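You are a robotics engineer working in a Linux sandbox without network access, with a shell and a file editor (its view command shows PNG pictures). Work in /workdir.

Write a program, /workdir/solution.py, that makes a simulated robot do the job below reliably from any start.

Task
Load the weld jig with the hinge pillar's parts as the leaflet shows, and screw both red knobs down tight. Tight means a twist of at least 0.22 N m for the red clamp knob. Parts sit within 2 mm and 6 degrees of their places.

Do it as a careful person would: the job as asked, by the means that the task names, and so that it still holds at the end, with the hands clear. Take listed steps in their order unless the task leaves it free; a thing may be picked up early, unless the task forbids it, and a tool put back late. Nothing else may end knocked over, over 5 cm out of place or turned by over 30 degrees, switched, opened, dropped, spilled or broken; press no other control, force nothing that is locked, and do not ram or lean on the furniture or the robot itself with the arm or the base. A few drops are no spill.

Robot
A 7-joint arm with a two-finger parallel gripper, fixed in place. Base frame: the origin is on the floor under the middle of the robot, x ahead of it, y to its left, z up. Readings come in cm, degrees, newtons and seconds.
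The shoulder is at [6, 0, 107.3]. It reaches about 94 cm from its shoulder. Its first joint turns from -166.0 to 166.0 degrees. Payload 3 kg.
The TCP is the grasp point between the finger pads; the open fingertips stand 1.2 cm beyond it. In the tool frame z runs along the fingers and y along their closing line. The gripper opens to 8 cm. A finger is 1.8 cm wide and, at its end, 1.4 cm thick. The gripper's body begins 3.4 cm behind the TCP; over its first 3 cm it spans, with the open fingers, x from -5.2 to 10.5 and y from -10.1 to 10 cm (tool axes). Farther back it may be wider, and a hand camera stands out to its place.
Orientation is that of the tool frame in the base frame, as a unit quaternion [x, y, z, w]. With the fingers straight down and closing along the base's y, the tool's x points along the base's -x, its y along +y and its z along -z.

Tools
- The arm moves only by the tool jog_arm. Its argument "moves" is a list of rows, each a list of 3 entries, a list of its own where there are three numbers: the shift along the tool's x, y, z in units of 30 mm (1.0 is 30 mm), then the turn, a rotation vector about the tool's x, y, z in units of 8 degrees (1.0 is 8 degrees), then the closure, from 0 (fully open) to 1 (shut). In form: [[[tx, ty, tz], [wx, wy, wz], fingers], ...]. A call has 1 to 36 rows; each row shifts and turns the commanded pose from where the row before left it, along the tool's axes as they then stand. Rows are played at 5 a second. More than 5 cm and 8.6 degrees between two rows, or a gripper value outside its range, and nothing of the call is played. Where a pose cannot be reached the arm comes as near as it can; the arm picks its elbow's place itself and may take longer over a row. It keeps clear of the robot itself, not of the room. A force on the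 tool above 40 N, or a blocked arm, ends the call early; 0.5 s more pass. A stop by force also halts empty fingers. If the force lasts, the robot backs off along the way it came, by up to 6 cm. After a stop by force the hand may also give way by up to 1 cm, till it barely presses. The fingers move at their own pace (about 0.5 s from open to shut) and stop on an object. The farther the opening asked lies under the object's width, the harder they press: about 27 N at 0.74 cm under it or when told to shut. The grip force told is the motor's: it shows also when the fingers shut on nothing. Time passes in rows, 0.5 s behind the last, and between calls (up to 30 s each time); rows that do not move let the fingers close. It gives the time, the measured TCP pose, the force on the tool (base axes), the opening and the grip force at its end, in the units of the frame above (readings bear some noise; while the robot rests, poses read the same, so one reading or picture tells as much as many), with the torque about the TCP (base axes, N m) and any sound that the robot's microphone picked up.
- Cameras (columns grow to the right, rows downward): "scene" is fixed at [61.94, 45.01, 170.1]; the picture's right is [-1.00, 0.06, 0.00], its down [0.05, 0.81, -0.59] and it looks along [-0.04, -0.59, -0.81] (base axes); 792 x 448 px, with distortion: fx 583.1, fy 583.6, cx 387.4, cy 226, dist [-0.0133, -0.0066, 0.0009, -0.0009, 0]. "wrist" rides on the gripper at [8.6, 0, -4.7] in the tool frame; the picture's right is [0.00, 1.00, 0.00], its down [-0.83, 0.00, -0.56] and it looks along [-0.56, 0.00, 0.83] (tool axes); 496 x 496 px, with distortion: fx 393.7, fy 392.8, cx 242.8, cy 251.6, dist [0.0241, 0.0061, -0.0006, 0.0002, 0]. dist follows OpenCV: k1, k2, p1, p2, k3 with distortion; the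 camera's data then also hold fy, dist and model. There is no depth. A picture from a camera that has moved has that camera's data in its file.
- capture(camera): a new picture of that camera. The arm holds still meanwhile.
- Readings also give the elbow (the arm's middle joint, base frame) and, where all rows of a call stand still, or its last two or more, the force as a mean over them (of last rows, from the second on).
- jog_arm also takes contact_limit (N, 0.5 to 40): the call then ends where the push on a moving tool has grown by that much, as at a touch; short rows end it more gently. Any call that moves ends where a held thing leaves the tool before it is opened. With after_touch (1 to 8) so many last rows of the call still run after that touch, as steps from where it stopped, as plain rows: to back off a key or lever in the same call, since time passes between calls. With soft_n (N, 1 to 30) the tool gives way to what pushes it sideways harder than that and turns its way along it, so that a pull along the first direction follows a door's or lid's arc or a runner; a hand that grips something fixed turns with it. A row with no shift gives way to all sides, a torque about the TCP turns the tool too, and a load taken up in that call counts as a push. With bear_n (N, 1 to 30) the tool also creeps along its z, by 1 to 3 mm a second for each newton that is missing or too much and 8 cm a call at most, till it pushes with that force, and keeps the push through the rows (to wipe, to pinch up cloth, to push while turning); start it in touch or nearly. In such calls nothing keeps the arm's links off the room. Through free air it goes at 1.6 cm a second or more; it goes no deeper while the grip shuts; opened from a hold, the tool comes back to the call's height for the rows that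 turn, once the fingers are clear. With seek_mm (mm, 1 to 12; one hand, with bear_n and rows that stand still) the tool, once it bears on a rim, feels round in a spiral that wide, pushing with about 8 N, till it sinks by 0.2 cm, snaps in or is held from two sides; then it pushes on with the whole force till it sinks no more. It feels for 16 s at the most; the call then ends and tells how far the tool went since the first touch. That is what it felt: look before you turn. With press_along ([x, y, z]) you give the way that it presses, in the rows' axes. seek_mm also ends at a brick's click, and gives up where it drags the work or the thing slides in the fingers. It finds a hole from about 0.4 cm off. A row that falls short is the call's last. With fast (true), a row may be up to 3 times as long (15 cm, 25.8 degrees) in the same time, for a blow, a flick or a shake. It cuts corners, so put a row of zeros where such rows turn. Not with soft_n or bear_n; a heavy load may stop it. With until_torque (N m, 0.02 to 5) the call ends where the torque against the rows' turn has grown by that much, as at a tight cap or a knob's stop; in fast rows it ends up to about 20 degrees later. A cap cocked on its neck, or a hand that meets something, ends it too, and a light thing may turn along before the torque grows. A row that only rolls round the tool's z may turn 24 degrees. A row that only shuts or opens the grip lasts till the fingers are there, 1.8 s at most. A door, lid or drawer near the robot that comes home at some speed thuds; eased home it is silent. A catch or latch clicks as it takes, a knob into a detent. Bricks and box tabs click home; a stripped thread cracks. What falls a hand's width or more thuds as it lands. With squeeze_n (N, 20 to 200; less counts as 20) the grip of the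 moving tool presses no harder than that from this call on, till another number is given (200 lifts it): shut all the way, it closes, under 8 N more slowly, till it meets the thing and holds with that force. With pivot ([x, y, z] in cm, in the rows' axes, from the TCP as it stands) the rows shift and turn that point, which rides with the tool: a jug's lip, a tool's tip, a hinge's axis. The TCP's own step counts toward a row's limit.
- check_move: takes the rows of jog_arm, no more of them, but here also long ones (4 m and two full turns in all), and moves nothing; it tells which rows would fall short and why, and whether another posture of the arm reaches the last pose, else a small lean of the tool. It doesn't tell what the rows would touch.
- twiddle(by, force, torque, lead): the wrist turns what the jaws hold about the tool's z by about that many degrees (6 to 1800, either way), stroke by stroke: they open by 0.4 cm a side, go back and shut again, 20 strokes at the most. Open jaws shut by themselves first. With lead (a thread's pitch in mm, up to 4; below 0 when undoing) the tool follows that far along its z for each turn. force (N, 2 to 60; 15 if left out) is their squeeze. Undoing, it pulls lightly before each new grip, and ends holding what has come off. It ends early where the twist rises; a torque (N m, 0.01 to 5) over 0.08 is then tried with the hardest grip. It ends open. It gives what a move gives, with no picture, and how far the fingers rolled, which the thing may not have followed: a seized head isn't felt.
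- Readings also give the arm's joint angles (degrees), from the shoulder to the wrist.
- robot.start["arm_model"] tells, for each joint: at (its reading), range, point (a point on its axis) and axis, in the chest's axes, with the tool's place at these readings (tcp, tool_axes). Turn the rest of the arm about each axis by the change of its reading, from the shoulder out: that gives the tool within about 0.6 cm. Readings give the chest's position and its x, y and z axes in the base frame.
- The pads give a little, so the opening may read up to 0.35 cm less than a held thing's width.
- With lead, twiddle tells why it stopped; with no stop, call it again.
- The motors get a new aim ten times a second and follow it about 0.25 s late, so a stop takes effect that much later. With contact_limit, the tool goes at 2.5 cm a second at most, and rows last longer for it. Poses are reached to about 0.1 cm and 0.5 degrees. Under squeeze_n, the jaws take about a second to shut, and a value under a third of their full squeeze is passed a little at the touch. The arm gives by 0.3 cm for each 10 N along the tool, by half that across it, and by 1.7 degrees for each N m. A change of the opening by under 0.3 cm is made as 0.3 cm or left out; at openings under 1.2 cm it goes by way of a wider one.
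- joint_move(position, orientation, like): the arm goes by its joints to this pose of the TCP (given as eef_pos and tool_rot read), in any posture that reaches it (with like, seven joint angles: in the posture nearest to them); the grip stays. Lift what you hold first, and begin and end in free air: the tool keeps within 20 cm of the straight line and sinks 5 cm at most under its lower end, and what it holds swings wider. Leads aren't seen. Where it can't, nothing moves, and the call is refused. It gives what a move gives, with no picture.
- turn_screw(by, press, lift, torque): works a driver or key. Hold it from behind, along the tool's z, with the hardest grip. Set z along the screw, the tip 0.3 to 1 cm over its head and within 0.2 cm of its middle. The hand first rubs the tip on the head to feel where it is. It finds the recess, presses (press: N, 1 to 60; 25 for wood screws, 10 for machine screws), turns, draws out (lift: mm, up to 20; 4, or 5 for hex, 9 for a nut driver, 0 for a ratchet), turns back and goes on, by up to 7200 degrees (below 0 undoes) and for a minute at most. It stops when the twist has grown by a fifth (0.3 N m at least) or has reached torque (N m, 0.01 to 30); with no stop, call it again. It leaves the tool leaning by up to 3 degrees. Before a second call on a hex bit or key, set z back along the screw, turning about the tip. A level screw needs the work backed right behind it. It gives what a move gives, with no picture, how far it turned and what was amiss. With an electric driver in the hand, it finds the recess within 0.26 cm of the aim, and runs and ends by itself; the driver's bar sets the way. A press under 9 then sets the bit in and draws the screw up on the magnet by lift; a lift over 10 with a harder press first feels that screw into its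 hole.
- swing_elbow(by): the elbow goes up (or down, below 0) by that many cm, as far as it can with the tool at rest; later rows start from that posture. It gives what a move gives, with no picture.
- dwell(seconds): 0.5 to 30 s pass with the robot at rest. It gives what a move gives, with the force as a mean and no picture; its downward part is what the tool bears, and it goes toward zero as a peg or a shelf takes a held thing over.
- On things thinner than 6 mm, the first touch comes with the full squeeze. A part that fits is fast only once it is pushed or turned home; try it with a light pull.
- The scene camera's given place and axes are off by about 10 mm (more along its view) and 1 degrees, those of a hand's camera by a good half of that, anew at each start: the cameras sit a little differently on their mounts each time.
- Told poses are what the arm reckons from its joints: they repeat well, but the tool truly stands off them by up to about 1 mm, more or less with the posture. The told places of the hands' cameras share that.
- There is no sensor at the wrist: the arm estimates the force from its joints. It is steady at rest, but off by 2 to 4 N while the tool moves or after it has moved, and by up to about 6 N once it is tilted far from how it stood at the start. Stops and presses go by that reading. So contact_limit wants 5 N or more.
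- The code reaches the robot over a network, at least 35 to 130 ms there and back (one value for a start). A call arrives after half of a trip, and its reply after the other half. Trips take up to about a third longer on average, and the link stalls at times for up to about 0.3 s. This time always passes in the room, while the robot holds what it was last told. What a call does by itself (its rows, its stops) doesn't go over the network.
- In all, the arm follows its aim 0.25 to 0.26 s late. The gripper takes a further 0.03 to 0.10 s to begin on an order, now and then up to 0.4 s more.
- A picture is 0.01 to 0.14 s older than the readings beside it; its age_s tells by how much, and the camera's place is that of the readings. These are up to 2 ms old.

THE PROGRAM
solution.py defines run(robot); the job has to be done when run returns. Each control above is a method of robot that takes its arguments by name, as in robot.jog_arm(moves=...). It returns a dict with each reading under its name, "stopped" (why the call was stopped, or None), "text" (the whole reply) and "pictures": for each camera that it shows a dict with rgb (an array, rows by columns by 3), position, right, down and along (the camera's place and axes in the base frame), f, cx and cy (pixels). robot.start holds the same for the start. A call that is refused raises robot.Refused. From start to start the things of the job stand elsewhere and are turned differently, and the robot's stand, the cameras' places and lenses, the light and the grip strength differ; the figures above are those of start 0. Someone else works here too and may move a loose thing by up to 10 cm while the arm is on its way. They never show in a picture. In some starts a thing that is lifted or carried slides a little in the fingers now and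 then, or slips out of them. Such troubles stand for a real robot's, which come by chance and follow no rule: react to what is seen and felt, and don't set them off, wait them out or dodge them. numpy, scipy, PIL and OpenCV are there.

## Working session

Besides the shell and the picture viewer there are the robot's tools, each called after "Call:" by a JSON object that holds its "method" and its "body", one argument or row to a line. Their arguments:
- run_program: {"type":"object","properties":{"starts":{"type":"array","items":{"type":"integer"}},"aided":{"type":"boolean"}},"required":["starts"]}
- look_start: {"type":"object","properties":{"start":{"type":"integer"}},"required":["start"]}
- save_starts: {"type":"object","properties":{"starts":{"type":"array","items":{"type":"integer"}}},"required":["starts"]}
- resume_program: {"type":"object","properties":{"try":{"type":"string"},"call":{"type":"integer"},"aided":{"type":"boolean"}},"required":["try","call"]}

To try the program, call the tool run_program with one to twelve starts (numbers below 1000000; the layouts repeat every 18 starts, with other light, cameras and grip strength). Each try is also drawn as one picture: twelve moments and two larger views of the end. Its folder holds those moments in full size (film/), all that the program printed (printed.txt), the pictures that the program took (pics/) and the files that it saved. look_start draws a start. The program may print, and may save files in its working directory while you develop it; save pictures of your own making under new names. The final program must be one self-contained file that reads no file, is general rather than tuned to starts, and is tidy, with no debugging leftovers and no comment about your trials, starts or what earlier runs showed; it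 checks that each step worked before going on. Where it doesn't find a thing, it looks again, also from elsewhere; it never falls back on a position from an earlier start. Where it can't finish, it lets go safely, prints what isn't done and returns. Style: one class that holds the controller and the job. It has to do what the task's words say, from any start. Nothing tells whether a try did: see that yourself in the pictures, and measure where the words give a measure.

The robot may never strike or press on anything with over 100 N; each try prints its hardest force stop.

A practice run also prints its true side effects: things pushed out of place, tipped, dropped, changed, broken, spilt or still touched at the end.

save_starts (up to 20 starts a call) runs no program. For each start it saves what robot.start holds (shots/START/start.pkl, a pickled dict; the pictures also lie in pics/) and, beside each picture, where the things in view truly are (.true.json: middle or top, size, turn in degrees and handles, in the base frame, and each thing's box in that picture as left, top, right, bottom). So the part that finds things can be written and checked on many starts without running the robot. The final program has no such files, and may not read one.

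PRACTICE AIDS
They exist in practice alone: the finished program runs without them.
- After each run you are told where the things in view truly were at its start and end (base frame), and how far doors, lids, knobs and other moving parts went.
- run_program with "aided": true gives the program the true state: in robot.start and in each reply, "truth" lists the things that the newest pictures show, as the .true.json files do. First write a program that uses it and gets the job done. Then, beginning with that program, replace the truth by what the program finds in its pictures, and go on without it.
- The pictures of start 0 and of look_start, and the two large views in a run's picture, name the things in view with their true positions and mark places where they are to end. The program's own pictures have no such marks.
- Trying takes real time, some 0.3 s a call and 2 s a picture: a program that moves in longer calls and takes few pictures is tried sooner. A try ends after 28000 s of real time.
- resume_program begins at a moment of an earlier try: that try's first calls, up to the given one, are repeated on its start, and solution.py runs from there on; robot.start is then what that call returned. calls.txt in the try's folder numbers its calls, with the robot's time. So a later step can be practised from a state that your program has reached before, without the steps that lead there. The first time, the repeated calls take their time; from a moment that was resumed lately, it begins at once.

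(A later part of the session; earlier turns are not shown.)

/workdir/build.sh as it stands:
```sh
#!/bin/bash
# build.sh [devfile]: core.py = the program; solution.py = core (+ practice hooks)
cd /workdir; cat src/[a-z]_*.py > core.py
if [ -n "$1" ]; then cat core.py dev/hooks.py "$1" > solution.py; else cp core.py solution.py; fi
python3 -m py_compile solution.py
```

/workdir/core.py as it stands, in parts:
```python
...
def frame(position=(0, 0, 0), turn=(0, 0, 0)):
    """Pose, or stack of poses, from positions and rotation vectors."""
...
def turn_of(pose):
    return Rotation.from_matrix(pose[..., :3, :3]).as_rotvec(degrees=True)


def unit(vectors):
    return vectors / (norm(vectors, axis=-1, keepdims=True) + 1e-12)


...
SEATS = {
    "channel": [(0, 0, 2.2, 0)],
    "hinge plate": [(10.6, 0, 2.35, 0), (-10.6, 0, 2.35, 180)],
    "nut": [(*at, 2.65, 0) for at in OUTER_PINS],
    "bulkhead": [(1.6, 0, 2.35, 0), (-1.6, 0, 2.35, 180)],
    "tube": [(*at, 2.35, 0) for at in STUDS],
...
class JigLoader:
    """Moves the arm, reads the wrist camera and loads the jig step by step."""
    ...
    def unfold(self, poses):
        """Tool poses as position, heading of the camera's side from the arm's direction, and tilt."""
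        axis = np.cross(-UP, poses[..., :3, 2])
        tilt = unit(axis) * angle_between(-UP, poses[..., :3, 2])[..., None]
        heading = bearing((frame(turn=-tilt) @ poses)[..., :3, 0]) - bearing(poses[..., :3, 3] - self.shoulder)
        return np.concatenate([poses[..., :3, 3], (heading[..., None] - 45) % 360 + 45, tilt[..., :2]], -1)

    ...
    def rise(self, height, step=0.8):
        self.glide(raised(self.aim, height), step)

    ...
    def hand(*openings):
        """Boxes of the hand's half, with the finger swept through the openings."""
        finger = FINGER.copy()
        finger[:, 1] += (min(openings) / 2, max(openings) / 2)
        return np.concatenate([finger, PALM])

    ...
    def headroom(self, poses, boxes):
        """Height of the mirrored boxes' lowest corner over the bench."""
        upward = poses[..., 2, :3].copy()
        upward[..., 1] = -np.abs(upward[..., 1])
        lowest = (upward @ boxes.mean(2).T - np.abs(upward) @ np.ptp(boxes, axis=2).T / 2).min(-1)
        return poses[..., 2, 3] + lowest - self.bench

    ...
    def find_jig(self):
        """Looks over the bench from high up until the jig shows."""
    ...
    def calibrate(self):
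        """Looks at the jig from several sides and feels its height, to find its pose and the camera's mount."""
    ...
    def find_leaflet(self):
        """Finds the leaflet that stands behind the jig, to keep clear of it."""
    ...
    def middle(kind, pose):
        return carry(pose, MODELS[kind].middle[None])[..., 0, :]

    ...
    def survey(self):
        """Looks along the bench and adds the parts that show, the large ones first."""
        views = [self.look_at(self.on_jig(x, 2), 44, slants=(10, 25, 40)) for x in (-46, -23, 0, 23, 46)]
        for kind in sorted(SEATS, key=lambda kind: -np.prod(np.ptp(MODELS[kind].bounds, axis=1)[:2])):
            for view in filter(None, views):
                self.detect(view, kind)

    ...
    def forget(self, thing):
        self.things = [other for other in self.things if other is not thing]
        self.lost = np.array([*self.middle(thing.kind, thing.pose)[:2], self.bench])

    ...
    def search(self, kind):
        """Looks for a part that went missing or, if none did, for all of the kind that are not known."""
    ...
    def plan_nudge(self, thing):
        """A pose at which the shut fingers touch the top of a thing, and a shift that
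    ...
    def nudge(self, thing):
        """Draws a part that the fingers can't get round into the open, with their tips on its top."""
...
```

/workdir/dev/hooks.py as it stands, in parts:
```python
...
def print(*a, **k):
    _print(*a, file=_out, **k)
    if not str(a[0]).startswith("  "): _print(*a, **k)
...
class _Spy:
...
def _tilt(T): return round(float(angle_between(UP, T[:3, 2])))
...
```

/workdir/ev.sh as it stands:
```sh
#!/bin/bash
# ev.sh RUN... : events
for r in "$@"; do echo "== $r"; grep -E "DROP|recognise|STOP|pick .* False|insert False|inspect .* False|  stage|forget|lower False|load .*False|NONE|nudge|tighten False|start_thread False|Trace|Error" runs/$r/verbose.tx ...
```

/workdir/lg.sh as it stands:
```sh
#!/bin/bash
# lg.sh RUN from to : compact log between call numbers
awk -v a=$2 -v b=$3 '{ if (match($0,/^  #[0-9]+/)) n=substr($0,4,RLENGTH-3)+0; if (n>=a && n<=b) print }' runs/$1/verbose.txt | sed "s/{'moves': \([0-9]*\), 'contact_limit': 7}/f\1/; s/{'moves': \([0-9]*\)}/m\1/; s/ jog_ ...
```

Call:
{"method": "run_program", "body": {
  "starts": [122,119],
  "aided": true
}}

```text
start 122: the program ran to its end; ended at 185 s after 100 calls; force stops 0; side effects: none; picture: runs/023_start122/film.png
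truly, at the start (base frame, cm): long pillar channel middle [22.5, 78.1, 75.5], turned 29.0 degrees; black hinge plate middle [47.9, 25.3, 75.1], turned -16.0 degrees; brown bulkhead middle [3.1, 80.5, 75.3], turned 141.0 degrees; crush tube middle [40.1, 36.1, 76.1], turned 79.0 degrees; yellow clamp bridge middle [54.1, 59.0, 75.3], turned 150.0 degrees; black hinge plate middle [74.9, 43.2, 75.1], turned -131.0 degrees; brown bulkhead middle [3.3, 68.2, 75.3], turned -89.0 degrees; crush tube middle [59.1, 13.6, 76.1], turned 0.0 degrees; yellow clamp bridge middle [27.2, 42.3, 75.3], turned 43.0 degrees; round weld nut middle [17.8, 55.6, 74.6], turned -106.0 degrees; round weld nut middle [37.1, 73.0, 74.6], turned 52.0 degrees; round weld nut middle [31.8, 34.4, 74.6], turned -23.0 degrees; round weld nut middle [21.4, 49.9, 74.6], turned 48.0 degrees; short closing plate middle [62.2, 34.4, 75.3], turned -135.0 degrees; black saddle bracket middle [66.9, 10.1, 74.8], turned 35.0 degrees; red clamp knob middle [75.7, 27.7, 75.2], turned 86.0 degrees
truly, at the end (base frame, cm): long pillar channel middle [40.7, 50.5, 77.7], turned 135.0 degrees; black hinge plate middle [48.4, 42.9, 77.5], turned -45.0 degrees; crush tube middle [40.1, 36.1, 76.1], turned 79.0 degrees; yellow clamp bridge middle [54.1, 59.0, 75.3], turned 150.0 degrees; black hinge plate middle [33.0, 58.2, 77.5], turned 135.0 degrees; crush tube middle [59.1, 13.6, 76.1], turned 0.0 degrees; yellow clamp bridge middle [27.2, 42.3, 75.3], turned 43.0 degrees; round weld nut middle [37.1, 73.0, 74.6], turned 52.0 degrees; round weld nut middle [31.8, 34.4, 74.6], turned -23.0 degrees; round weld nut middle [21.4, 49.9, 74.6], turned 48.0 degrees; short closing plate middle [62.2, 34.4, 75.3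], turned -135.0 degrees; black saddle bracket middle [66.9, 10.1, 74.8], turned 35.0 degrees; red clamp knob middle [75.7, 27.7, 75.2], turned 86.0 degrees; red clamp knob middle [56.9, 52.9, 75.2], turned -63.0 degrees; leaflet middle [65.0, 73.5, 87.3], turned -43.0 degrees
Not done: not fitted: nut, bulkhead, tube, closing plate, saddle, bridge, knob.
end 100 calls 29 pics 25 s cpu

start 119: the program ran to its end; ended at 218 s after 107 calls; force stops 0; side effects: none; picture: runs/023_start119/film.png
truly, at the start (base frame, cm): long pillar channel middle [27.0, 69.7, 75.5], turned 45.0 degrees; black hinge plate middle [70.3, 1.8, 75.1], turned 67.0 degrees; brown bulkhead middle [12.6, 70.2, 75.3], turned 165.0 degrees; crush tube middle [53.0, 28.7, 76.1], turned 88.0 degrees; yellow clamp bridge middle [66.1, 39.2, 75.3], turned -156.0 degrees; black hinge plate middle [83.8, 22.5, 75.1], turned -113.0 degrees; brown bulkhead middle [17.1, 76.6, 75.3], turned 48.0 degrees; crush tube middle [47.1, 57.3, 76.1], turned 104.0 degrees; yellow clamp bridge middle [50.6, 52.0, 75.3], turned -66.0 degrees; round weld nut middle [8.0, 77.9, 74.6], turned 111.0 degrees; round weld nut middle [41.6, 55.5, 74.6], turned 117.0 degrees; round weld nut middle [38.0, 28.3, 74.6], turned 176.0 degrees; round weld nut middle [42.4, 25.1, 74.6], turned 157.0 degrees; short closing plate middle [63.6, 20.0, 75.3], turned 14.0 degrees; black saddle bracket middle [78.0, 14.1, 74.8], turned 167.0 degrees; red clamp knob middle [60.4, 33.7, 75.2], turned 41.0 degrees
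truly, at the end (base frame, cm): long pillar channel middle [40.7, 43.5, 77.7], turned 135.0 degrees; black hinge plate middle [32.9, 51.2, 77.5], turned 135.0 degrees; brown bulkhead middle [12.6, 70.2, 75.3], turned 165.0 degrees; crush tube middle [53.0, 28.7, 76.1], turned 88.0 degrees; yellow clamp bridge middle [66.1, 39.2, 75.3], turned -156.0 degrees; black hinge plate middle [48.4, 35.8, 77.5], turned -45.0 degrees; brown bulkhead middle [17.1, 76.6, 75.3], turned 48.0 degrees; crush tube middle [47.1, 57.3, 76.1], turned 104.0 degrees; yellow clamp bridge middle [50.6, 52.0, 75.3], turned -66.0 degrees; round weld nut middle [8.0, 77.9, 74.6], turned 111.0 degrees; round weld nut middle [41.6, 55.5, 74.6], turned 117.0 degrees; round weld nut middle [38.0, 28.3, 74.6], turned 176.0 degrees; round weld nut middle [42.4, 25.1, 74.6], turned 157.0 degrees; short closing plate middle [63.6, 20.0, 75.3], turned 14.0 degrees; black saddle bracket middle [78.0, 14.1, 74.8], turned 167.0 degrees; red clamp knob middle [60.4, 33.7, 75.2], turned 41.0 degrees
Not done: not fitted: nut, bulkhead, tube, closing plate, saddle, bridge, knob.
end 107 calls 33 pics 34 s cpu
```

```bash
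cd /workdir && ./ev.sh 023_start122 023_start119; grep -h -E "touch |calibrated" runs/023*/verbose.txt | cut -c1-100; ./lg.sh 023_start122 56 92 170 | grep -v -E "travel True|look \["
```

```text
== 023_start122
== 023_start119
 forget hinge plate #78 at [70.2 1.6 73.9]
 pick hinge plate False #78
 rec hinge plate #85 0.34 J [50.5 -8.6 1.1] tilt 0 side 7 te [-0.04 -0.09 0.06] yaw 0.3 tilt 0
  touch -0.005501270530658076 seen bench 73.946 [0.1s]
  calibrated True jig [ 40.655  43.602  73.94    0.     -0.    -44.927] mount [ 0.077  1.182 -0.164 
  touch 0.003111177673503107 seen bench 74.064 [0.1s]
  calibrated True jig [ 40.835  50.585  74.068  -0.     -0.    -45.062] mount [ 0.352 -0.029 -0.676 
 #56 m1 [41.02, 50.29, 79.23] F[0.7, 0.5, -0.1] gap 3.37 0.0 
 #57 m5 [40.94, 50.31, 82.17] F[-0.2, 0.5, -1.6] gap 3.37 0.1 
 #58 m2 [41.28, 49.89, 86.16] F[0.7, 0.8, -1.4] gap 3.37 0.1 
 channel 0.88 moved [ 0.01 0.02 0.03 -0.11 0.11 -0.02] J [-0.01 0.02 2.23 -0.16 0. -0.02] te [-0.15 -0.11 -0.07] yaw 0.1 tilt 0
 inspect channel True #59
 load channel True #59
 plan hinge plate r 81.7 cost 2.21 w 0.3 tcp [ 2.95 -2. 2.05] pick [287. -10. -11.] put [158. -11. 11.] tilt 0->0
 #60 m1 [41.3, 49.91, 86.16] F[0.9, 0.9, -1.4] gap 1.46 0.1 
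 #61 m13 [70.98, 42.92, 84.05] F[-1.0, -0.4, -0.9] gap 1.46 0.1 
 hinge plate 0.80 moved [-0.05 0.06 0. 0. -0. -0.03] J [ 29.45 19.2 -0. -0. 0. -85.71] te [-0.16 0.09 -0.07] yaw -0.2 tilt 0
 #63 m3 [71.76, 42.28, 80.07] F[0.9, -0.8, -0.9] gap 1.46 0.0 
 #64 f8 [71.73, 42.26, 76.94] F[0.7, -0.7, -1.5] gap 1.46 0.1 
 felt True [ 0.09 0.03 -0.03 -0.13 -0.13 0.17]
 #65 f4 [71.65, 42.35, 76.15] F[-0.2, 0.4, -1.2] gap 1.46 0.0 
 felt True [-0.03 0.01 -0.07 0.03 0.19 -0.17]
 #66 m1 [71.67, 42.35, 76.1] F[0.0, 0.5, -0.7] gap 0.27 39.8 
 #67 {'moves': 6, 'contact_limit': 16} [71.6, 42.31, 79.04] F[-0.2, 0.6, -2.5] gap 0.2 40.2 
 felt True [-0.06 0.07 0.07 -0.02 0.01 -0.11]
 hinge plate 0.37 moved [-0.14 0.03 0.45 0.07 -4.83 0.65] J [ 29.44 19.14 2.48 -3.64 3.61 -86.1 ] te [-0.38 0.18 -1.05] yaw 0.2 tilt 0
 hinge plate 0.70 moved [-0.5 0.05 1.3 -0.37 -0.52 0.07] J [ 29.33 19.12 1.57 -0.58 -0.08 -85.69] te [-0.23 0.06 -0.14] yaw -0.2 tilt 0
 check_hold True #68 hinge plate
 pick hinge plate True #68
 #69 m34 [32.49, 61.39, 83.57] F[-0.3, 0.6, -0.7] gap 0.2 39.6 
 hinge plate 0.71 moved [-0.07 -0.01 0.06 -0.31 0.32 -0.05] J [ -10.53 -0. 6.05 0.07 -0.66 -179.83] te [-0.22 -0.12 -0.02] yaw -0.1 tilt 0
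 check_hold True #70 hinge plate
 has_room True #70 hinge plate
 #71 m1 [32.49, 61.43, 83.6] F[-0.6, 0.3, -0.8] gap 0.2 39.8 
 #72 f4 [32.54, 61.42, 81.98] F[0.2, 0.8, -0.5] gap 0.2 39.5 
 felt True [ 0.02 -0.04 0.02 -0.02 -0.34 -0.16]
 #73 f7 [32.55, 61.48, 80.74] F[-0.6, 0.7, -1.0] gap 0.2 40.2 
 felt True [-0.02 -0. 0. 0.1 0.11 0.33]
 #74 {'moves': 3, 'contact_limit': 8} [32.53, 61.49, 79.88] F[-1.0, 0.5, -0.8] gap 0.2 40.1 
 felt True [-0.02 0.02 0.01 0.25 0.05 0.35]
 hinge plate 0.68 moved [-0.03 0.03 0.04 -0.8 -0.37 -0.28] J [-10.6 0.02 2.41 0.83 -0.42 179.78] te [-0.19 -0.07 -0.08] yaw 0.3 tilt 1
 lower True #75 hinge plate
 insert True #75
 #76 m1 [32.56, 61.44, 79.92] F[-1.1, 0.8, -0.4] gap 1.29 0.0 
 #77 m5 [32.54, 61.49, 82.88] F[0.1, 0.5, -0.8] gap 1.29 0.0 
 #78 m2 [32.96, 61.86, 86.76] F[-0.3, 0.4, -1.5] gap 1.29 0.0 
 hinge plate 0.78 moved [ 0.01 -0.04 -0.02 0.11 -0.42 -0.36] J [-10.56 -0.02 2.33 -0.34 -0.59 179.64] te [-0.18 -0.02 -0. ] yaw 0.4 tilt 0
 inspect hinge plate True #79
 plan hinge plate r 48.9 cost 1.65 w 0.3 tcp [2.95 2. 2.05] pick [224. -14. 4.] put [182. -11. 11.] tilt 0->0
 #80 m1 [32.95, 61.88, 86.78] F[-0.3, 0.4, -1.3] gap 1.6 0.1 
 #81 m16 [51.51, 27.43, 83.85] F[-0.4, 0.1, -0.3] gap 1.6 0.1 
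 hinge plate 0.78 moved [ 0.06 0.08 0. 0. 0. -0.34] J [ 22.79 -12.81 -0. 0. 0. 29.37] te [-0.21 -0.03 -0.07] yaw -0.3 tilt 0
 #83 m2 [51.14, 26.51, 80.01] F[0.3, 1.3, -0.3] gap 1.6 0.1 
 #84 f8 [51.15, 26.56, 76.89] F[0.0, 0.3, 0.0] gap 1.6 0.0 
 felt True [-0.07 0.02 -0.02 0. 0.01 0.13]
 #85 f4 [51.16, 26.46, 76.1] F[0.2, 0.5, 0.3] gap 1.6 0.1 
 felt True [ 0.02 -0.01 -0. 0. 0.01 0.13]
 #86 m1 [51.18, 26.52, 76.1] F[0.6, 0.3, 0.7] gap 0.27 39.7 
 #87 {'moves': 6, 'contact_limit': 16} [51.15, 26.43, 79.11] F[0.2, 0.5, -1.1] gap 0.27 40.1 
 felt True [ 0.05 -0.01 -0. 0.16 -0.02 0.1 ]
 hinge plate 0.75 moved [-0.12 0.02 0.02 -0.1 0.27 0.01] J [ 22.77 -12.78 2.95 -0.23 -0.13 29.18] te [-0.11 -0.07 -0.02] yaw -0.1 tilt 0
 check_hold True #88 hinge plate
 pick hinge plate True #88
 #89 m13 [51.68, 42.46, 82.39] F[-0.6, 0.2, -2.7] gap 0.27 39.7 
 hinge plate 0.72 moved [-0.12 0.01 0.03 0.05 0.02 0.1 ] J [10.54 0.08 6.22 0. -0.03 0.15] te [-0.21 -0.01 0.01] yaw -0.1 tilt 0
 check_hold True #90 hinge plate
 has_room True #90 hinge plate
 #91 m1 [51.79, 42.34, 82.21] F[-0.7, -0.4, -2.8] gap 0.27 39.5 
 #92 f4 [51.79, 42.42, 80.74] F[-0.6, -1.0, -1.4] gap 0.27 40.1 
 felt True [-0.02 -0. -0.1 -0.04 0.04 0.24]
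```

```bash
cd /workdir && cat > dev/drag.py <<'E'
def run(robot):
    j = JigLoader(_Spy(robot))
    j.find_jig(); j.find_leaflet(); j.calibrate(); j.survey()
    strain = j.strain
    for th in [t for t in j.things if t.kind in SEATS]:
        c = j.middle(th.kind, th.pose); r = norm((c - j.shoulder)[:2])
        if r < 79: continue
        want = {'nut': 88, 'knob': 88.5, 'tube': 88.5}.get(th.kind, 89.7)
        d = max(0, want - r) * unit((c - j.shoulder) * (1, 1, 0))
        plan = j.plan_nudge
        def short(thing):
            j.strain = lambda poses, reserve=10: strain(frame(d) @ poses, reserve)
            p = JigLoader.plan_nudge(j, thing); j.strain = strain
            print('plan', th.kind, round(r, 1), p and (j.unfold(p[0])[3:].round(), round(float(j.headroom(p[0], j.hand(0))), 2), p[1].round(1)))
            return p
        j.plan_nudge = short
        j.nudge(th); j.forget(th); j.search(th.kind)
        new = j.things[-1]
        print('  ->' [2:], new.kind, (j.middle(new.kind, new.pose) - c).round(1), 'tilt', _tilt(new.pose), 'turn', round(float(turn_of(new.pose @ inv(th.pose))[2])), j.robot.n)
    j.rise(10)
E
./build.sh dev/drag.py
```

```text
(no output)
```

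Call:
{"method": "run_program", "body": {
  "starts": [3,10,14,5],
  "aided": true
}}

```text
start 3: the program ran to its end; ended at 221 s after 82 calls; force stops 0; side effects: none; picture: runs/024_start3/film.png
truly, at the start (base frame, cm): long pillar channel middle [26.7, 59.2, 75.5], turned 51.0 degrees; black hinge plate middle [79.2, -3.9, 75.1], turned 6.0 degrees; crush tube middle [50.0, 17.0, 76.1], turned 164.0 degrees; yellow clamp bridge middle [58.0, 54.9, 75.3], turned -110.0 degrees; black hinge plate middle [76.5, 28.9, 75.1], turned -30.0 degrees; brown bulkhead middle [10.4, 63.7, 75.3], turned -121.0 degrees; crush tube middle [40.8, 31.4, 76.1], turned 0.0 degrees; yellow clamp bridge middle [86.9, 31.9, 75.3], turned -133.0 degrees; round weld nut middle [37.8, 75.2, 74.6], turned 109.0 degrees; round weld nut middle [69.5, 40.8, 74.6], turned -146.0 degrees; round weld nut middle [41.7, 60.3, 74.6], turned 172.0 degrees; round weld nut middle [66.1, 43.0, 74.6], turned -129.0 degrees; short closing plate middle [69.4, 15.8, 75.3], turned 55.0 degrees; black saddle bracket middle [82.4, 8.4, 74.8], turned -116.0 degrees; red clamp knob middle [57.0, 8.7, 75.2], turned -163.0 degrees; red clamp knob middle [88.6, 21.9, 75.2], turned 87.0 degrees
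truly, at the end (base frame, cm): long pillar channel middle [26.7, 59.2, 75.5], turned 51.0 degrees; black hinge plate middle [79.2, -3.9, 75.1], turned 6.0 degrees; brown bulkhead middle [19.6, 70.9, 75.3], turned 0.0 degrees; crush tube middle [50.0, 17.0, 76.1], turned 164.0 degrees; yellow clamp bridge middle [58.0, 54.9, 75.3], turned -110.0 degrees; black hinge plate middle [76.5, 28.9, 75.1], turned -30.0 degrees; brown bulkhead middle [10.4, 63.7, 75.3], turned -121.0 degrees; crush tube middle [40.8, 31.4, 76.1], turned 0.0 degrees; yellow clamp bridge middle [86.6, 32.5, 75.3], turned -133.0 degrees; round weld nut middle [36.7, 72.8, 74.6], turned 107.0 degrees; round weld nut middle [69.5, 40.8, 74.6], turned -146.0 degrees; round weld nut middle [41.7, 60.3, 74.6], turned 172.0 degrees; round weld nut middle [66.1, 43.0, 74.6], turned -129.0 degrees; short closing plate middle [69.4, 15.8, 75.3], turned 55.0 degrees; black saddle bracket middle [82.4, 8.4, 74.8], turned -116.0 degrees; red clamp knob middle [57.0, 8.7, 75.2], turned -163.0 degrees
plan bridge 87.0 (array([225.,  15., -37.]), 1.3, array([-4.2, -1.7,  0. ]))
-> bridge [-0.3  0.5  0. ] tilt 0 turn 0 50
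plan knob 85.5 (array([338.,  10., -39.]), 1.48, array([-4.2, -1.7,  0. ]))
-> knob [0.  0.3 0.1] tilt 0 turn 38 65
plan nut 81.6 (array([360.,  37., -16.]), 1.15, array([-1.1, -2.8,  0. ]))
-> nut [-1.1 -2.4  0. ] tilt 0 turn -178 81

start 10: the program ran to its end; ended at 252 s after 87 calls; force stops 0; side effects: none; picture: runs/024_start10/film.png
truly, at the start (base frame, cm): long pillar channel middle [72.9, -13.9, 75.5], turned 124.0 degrees; black hinge plate middle [5.1, -61.8, 75.1], turned -145.0 degrees; brown bulkhead middle [88.7, 0.6, 75.3], turned 52.0 degrees; crush tube middle [49.8, -57.6, 76.1], turned -61.0 degrees; yellow clamp bridge middle [63.3, -42.1, 75.3], turned -12.0 degrees; black hinge plate middle [11.8, -69.9, 75.1], turned 45.0 degrees; brown bulkhead middle [93.5, -12.6, 75.3], turned 45.0 degrees; crush tube middle [39.8, -28.2, 76.1], turned 108.0 degrees; yellow clamp bridge middle [53.4, -49.4, 75.3], turned -31.0 degrees; round weld nut middle [59.2, -36.9, 74.6], turned 134.0 degrees; round weld nut middle [34.8, -23.4, 74.6], turned 143.0 degrees; round weld nut middle [27.9, -43.1, 74.6], turned -90.0 degrees; round weld nut middle [67.1, -34.3, 74.6], turned 104.0 degrees; short closing plate middle [23.2, -56.6, 75.3], turned 22.0 degrees; black saddle bracket middle [38.0, -62.5, 74.8], turned -154.0 degrees; red clamp knob middle [46.7, -73.1, 75.2], turned -16.0 degrees
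truly, at the end (base frame, cm): long pillar channel middle [72.9, -13.9, 75.5], turned 124.0 degrees; black hinge plate middle [5.1, -61.8, 75.1], turned -145.0 degrees; brown bulkhead middle [82.6, -0.4, 75.3], turned 68.0 degrees; crush tube middle [49.8, -57.6, 76.1], turned -61.0 degrees; yellow clamp bridge middle [63.3, -42.1, 75.3], turned -12.0 degrees; black hinge plate middle [11.8, -69.9, 75.1], turned 45.0 degrees; brown bulkhead middle [93.4, -12.6, 75.3], turned 45.0 degrees; crush tube middle [39.8, -28.2, 76.1], turned 108.0 degrees; yellow clamp bridge middle [53.4, -49.4, 75.3], turned -31.0 degrees; round weld nut middle [59.2, -36.9, 74.6], turned 134.0 degrees; round weld nut middle [34.8, -23.4, 74.6], turned 143.0 degrees; round weld nut middle [27.9, -43.1, 74.6], turned -90.0 degrees; round weld nut middle [67.1, -34.3, 74.6], turned 104.0 degrees; short closing plate middle [23.2, -56.6, 75.3], turned 22.0 degrees; black saddle bracket middle [38.0, -62.5, 74.8], turned -154.0 degrees; red clamp knob middle [47.2, -73.1, 75.2], turned -16.0 degrees
plan bulkhead 82.8 (array([360.,   1., -40.]), 2.53, array([-4.5,  0. ,  0. ]))
-> bulkhead [-6.1 -1.   0. ] tilt 0 turn 16 58
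plan bulkhead 88.5 (array([360.,  -5., -40.]), 2.5, array([-4.2,  1.7,  0. ]))
-> bulkhead [-0.1 -0.1  0. ] tilt 0 turn 0 71
plan knob 83.8 (array([338., -35., -20.]), 1.94, array([-3.2,  3.2,  0. ]))
-> knob [0.5 0.  0.1] tilt 0 turn 67 86

start 14: the program ran to its end; ended at 565 s after 169 calls; force stops 0; side effects: none; picture: runs/024_start14/film.png
truly, at the start (base frame, cm): long pillar channel middle [22.6, 78.1, 75.5], turned 29.0 degrees; black hinge plate middle [47.9, 25.3, 75.1], turned -16.0 degrees; brown bulkhead middle [3.1, 80.5, 75.3], turned 140.0 degrees; crush tube middle [40.1, 36.1, 76.1], turned 79.0 degrees; yellow clamp bridge middle [54.2, 59.0, 75.3], turned 150.0 degrees; black hinge plate middle [74.9, 43.1, 75.1], turned -131.0 degrees; brown bulkhead middle [3.3, 68.2, 75.3], turned -89.0 degrees; crush tube middle [59.1, 13.6, 76.1], turned 0.0 degrees; yellow clamp bridge middle [27.2, 42.3, 75.3], turned 43.0 degrees; round weld nut middle [17.8, 55.6, 74.6], turned -106.0 degrees; round weld nut middle [37.1, 73.0, 74.6], turned 52.0 degrees; round weld nut middle [31.8, 34.4, 74.6], turned -23.0 degrees; round weld nut middle [21.4, 49.9, 74.6], turned 48.0 degrees; short closing plate middle [62.2, 34.4, 75.3], turned -135.0 degrees; black saddle bracket middle [66.9, 10.1, 74.8], turned 35.0 degrees; red clamp knob middle [75.7, 27.7, 75.2], turned 86.0 degrees
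truly, at the end (base frame, cm): long pillar channel middle [22.6, 78.0, 75.5], turned 29.0 degrees; black hinge plate middle [47.9, 25.3, 75.1], turned -16.0 degrees; brown bulkhead middle [3.1, 80.5, 75.3], turned 140.0 degrees; crush tube middle [40.1, 36.1, 76.1], turned 79.0 degrees; yellow clamp bridge middle [54.2, 59.0, 75.3], turned 150.0 degrees; black hinge plate middle [77.3, 36.7, 75.1], turned -132.0 degrees; brown bulkhead middle [3.3, 68.2, 75.3], turned -89.0 degrees; crush tube middle [59.1, 13.6, 76.1], turned 0.0 degrees; yellow clamp bridge middle [27.2, 42.3, 75.3], turned 43.0 degrees; round weld nut middle [17.8, 55.6, 74.6], turned -106.0 degrees; round weld nut middle [33.4, 71.6, 74.6], turned 52.0 degrees; round weld nut middle [31.8, 34.4, 74.6], turned -23.0 degrees; round weld nut middle [21.4, 49.9, 74.6], turned 48.0 degrees; short closing plate middle [62.2, 34.4, 75.3], turned -135.0 degrees; black saddle bracket middle [66.9, 10.1, 74.8], turned 35.0 degrees; red clamp knob middle [75.7, 27.7, 75.2], turned 86.0 degrees
plan channel 79.8 (array([338.,  39.,  -8.]), 1.78, array([-4.5,  0. ,  0. ]))
-> channel [-0.  -0.1  0. ] tilt 0 turn 0 47
plan hinge plate 81.3 (array([315.,  21., -34.]), 0.4, array([-1.7, -4.2,  0. ]))
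-> hinge plate [ 2.3 -6.4  0. ] tilt 0 turn -2 66
plan bulkhead 80.6 None
-> bulkhead [-0.2  0.1 -0. ] tilt 13 turn 0 81
plan bulkhead 82.2 None
-> bulkhead [ 1.9 -1.6 -0. ] tilt 88 turn 0 96
plan nut 116.3 None
-> bulkhead [-42.3 -28.9   0.7] tilt 88 turn -32 152
plan nut 79.4 (array([360.,  37., -16.]), 1.15, array([-4.2, -1.7,  0. ]))
-> nut [-3.7 -1.4  0. ] tilt 0 turn -89 168

start 5: the program ran to its end; ended at 160 s after 60 calls; force stops 0; side effects: none; picture: runs/024_start5/film.png
truly, at the start (base frame, cm): long pillar channel middle [16.7, 66.9, 75.5], turned 48.0 degrees; black hinge plate middle [66.6, 6.7, 75.1], turned -43.0 degrees; brown bulkhead middle [-5.0, 70.0, 75.3], turned 27.0 degrees; crush tube middle [18.2, 47.8, 76.1], turned 102.0 degrees; yellow clamp bridge middle [40.5, 60.3, 75.3], turned 48.0 degrees; black hinge plate middle [69.1, 19.2, 75.1], turned -35.0 degrees; brown bulkhead middle [9.1, 81.5, 75.3], turned -100.0 degrees; crush tube middle [61.8, 27.3, 76.1], turned -126.0 degrees; yellow clamp bridge middle [62.4, 34.5, 75.3], turned 138.0 degrees; round weld nut middle [7.4, 49.6, 74.6], turned 16.0 degrees; round weld nut middle [29.4, 38.4, 74.6], turned 144.0 degrees; round weld nut middle [23.8, 39.8, 74.6], turned -143.0 degrees; round weld nut middle [37.4, 30.9, 74.6], turned 150.0 degrees; short closing plate middle [50.0, 20.2, 75.3], turned -9.0 degrees; black saddle bracket middle [84.8, 34.1, 74.8], turned -154.0 degrees; red clamp knob middle [67.8, 28.3, 75.2], turned 86.0 degrees
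truly, at the end (base frame, cm): long pillar channel middle [16.7, 66.9, 75.5], turned 48.0 degrees; black hinge plate middle [66.6, 6.7, 75.1], turned -43.0 degrees; brown bulkhead middle [-5.0, 70.0, 75.3], turned 27.0 degrees; crush tube middle [18.2, 47.8, 76.1], turned 102.0 degrees; yellow clamp bridge middle [40.5, 60.3, 75.3], turned 48.0 degrees; black hinge plate middle [69.1, 19.2, 75.1], turned -35.0 degrees; brown bulkhead middle [9.1, 81.5, 75.3], turned -100.0 degrees; crush tube middle [61.8, 27.3, 76.1], turned -126.0 degrees; yellow clamp bridge middle [62.4, 34.5, 75.3], turned 138.0 degrees; round weld nut middle [7.4, 49.6, 74.6], turned 16.0 degrees; round weld nut middle [29.4, 38.4, 74.6], turned 144.0 degrees; round weld nut middle [23.8, 39.8, 74.6], turned -143.0 degrees; round weld nut middle [37.4, 30.9, 74.6], turned 150.0 degrees; short closing plate middle [50.0, 20.2, 75.3], turned -9.0 degrees; black saddle bracket middle [84.7, 34.1, 74.8], turned -154.0 degrees; red clamp knob middle [51.4, 56.1, 75.2], turned 150.0 degrees
plan saddle 86.0 (array([225.,  16., -37.]), 0.4, array([-4.2, -1.7,  0. ]))
-> saddle [-0.  -0.1  0. ] tilt 0 turn -179 47
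plan bulkhead 81.7 (array([248.,  40.,  -2.]), 0.3, array([-4.2, -1.7,  0. ]))
-> bulkhead [0. 0. 0.] tilt 0 turn 0 59
```

```bash
cd /workdir; ls; wc -l src/*.py; awk 'length>120 {print FILENAME": "FNR}' src/*.py
```

```text
__pycache__
base.py
bg
build.sh
c1.py
core.py
dev
ed.py
ev.sh
geo.py
lg.sh
lv.py
m1.py
m2.py
m3.py
m4.py
m5.py
meas.py
mont.py
pics
runs
rv.py
shots
solution.py
src
src_v1
src_v2
start0
t1.py
t2.py
t3.py
t4.py
t5.py
t6.py
t7.py
t_all.py
t_b.py
t_c.py
t_cal.py
t_dbg.py
t_det.py
t_far.py
t_hold.py
t_mem.py
t_n.py
t_plan.py
t_rec.py
t_rec0.py
t_route.py
t_see.py
t_stage.py
t_stage2.py
t_zoom.py
tmp
  251 src/a_head.py
  276 src/b_motion.py
  218 src/c_vision.py
  391 src/d_find.py
  191 src/e_plan.py
  284 src/f_job.py
 1611 total
src/d_find.py: 356
src/e_plan.py: 67
src/e_plan.py: 157
```

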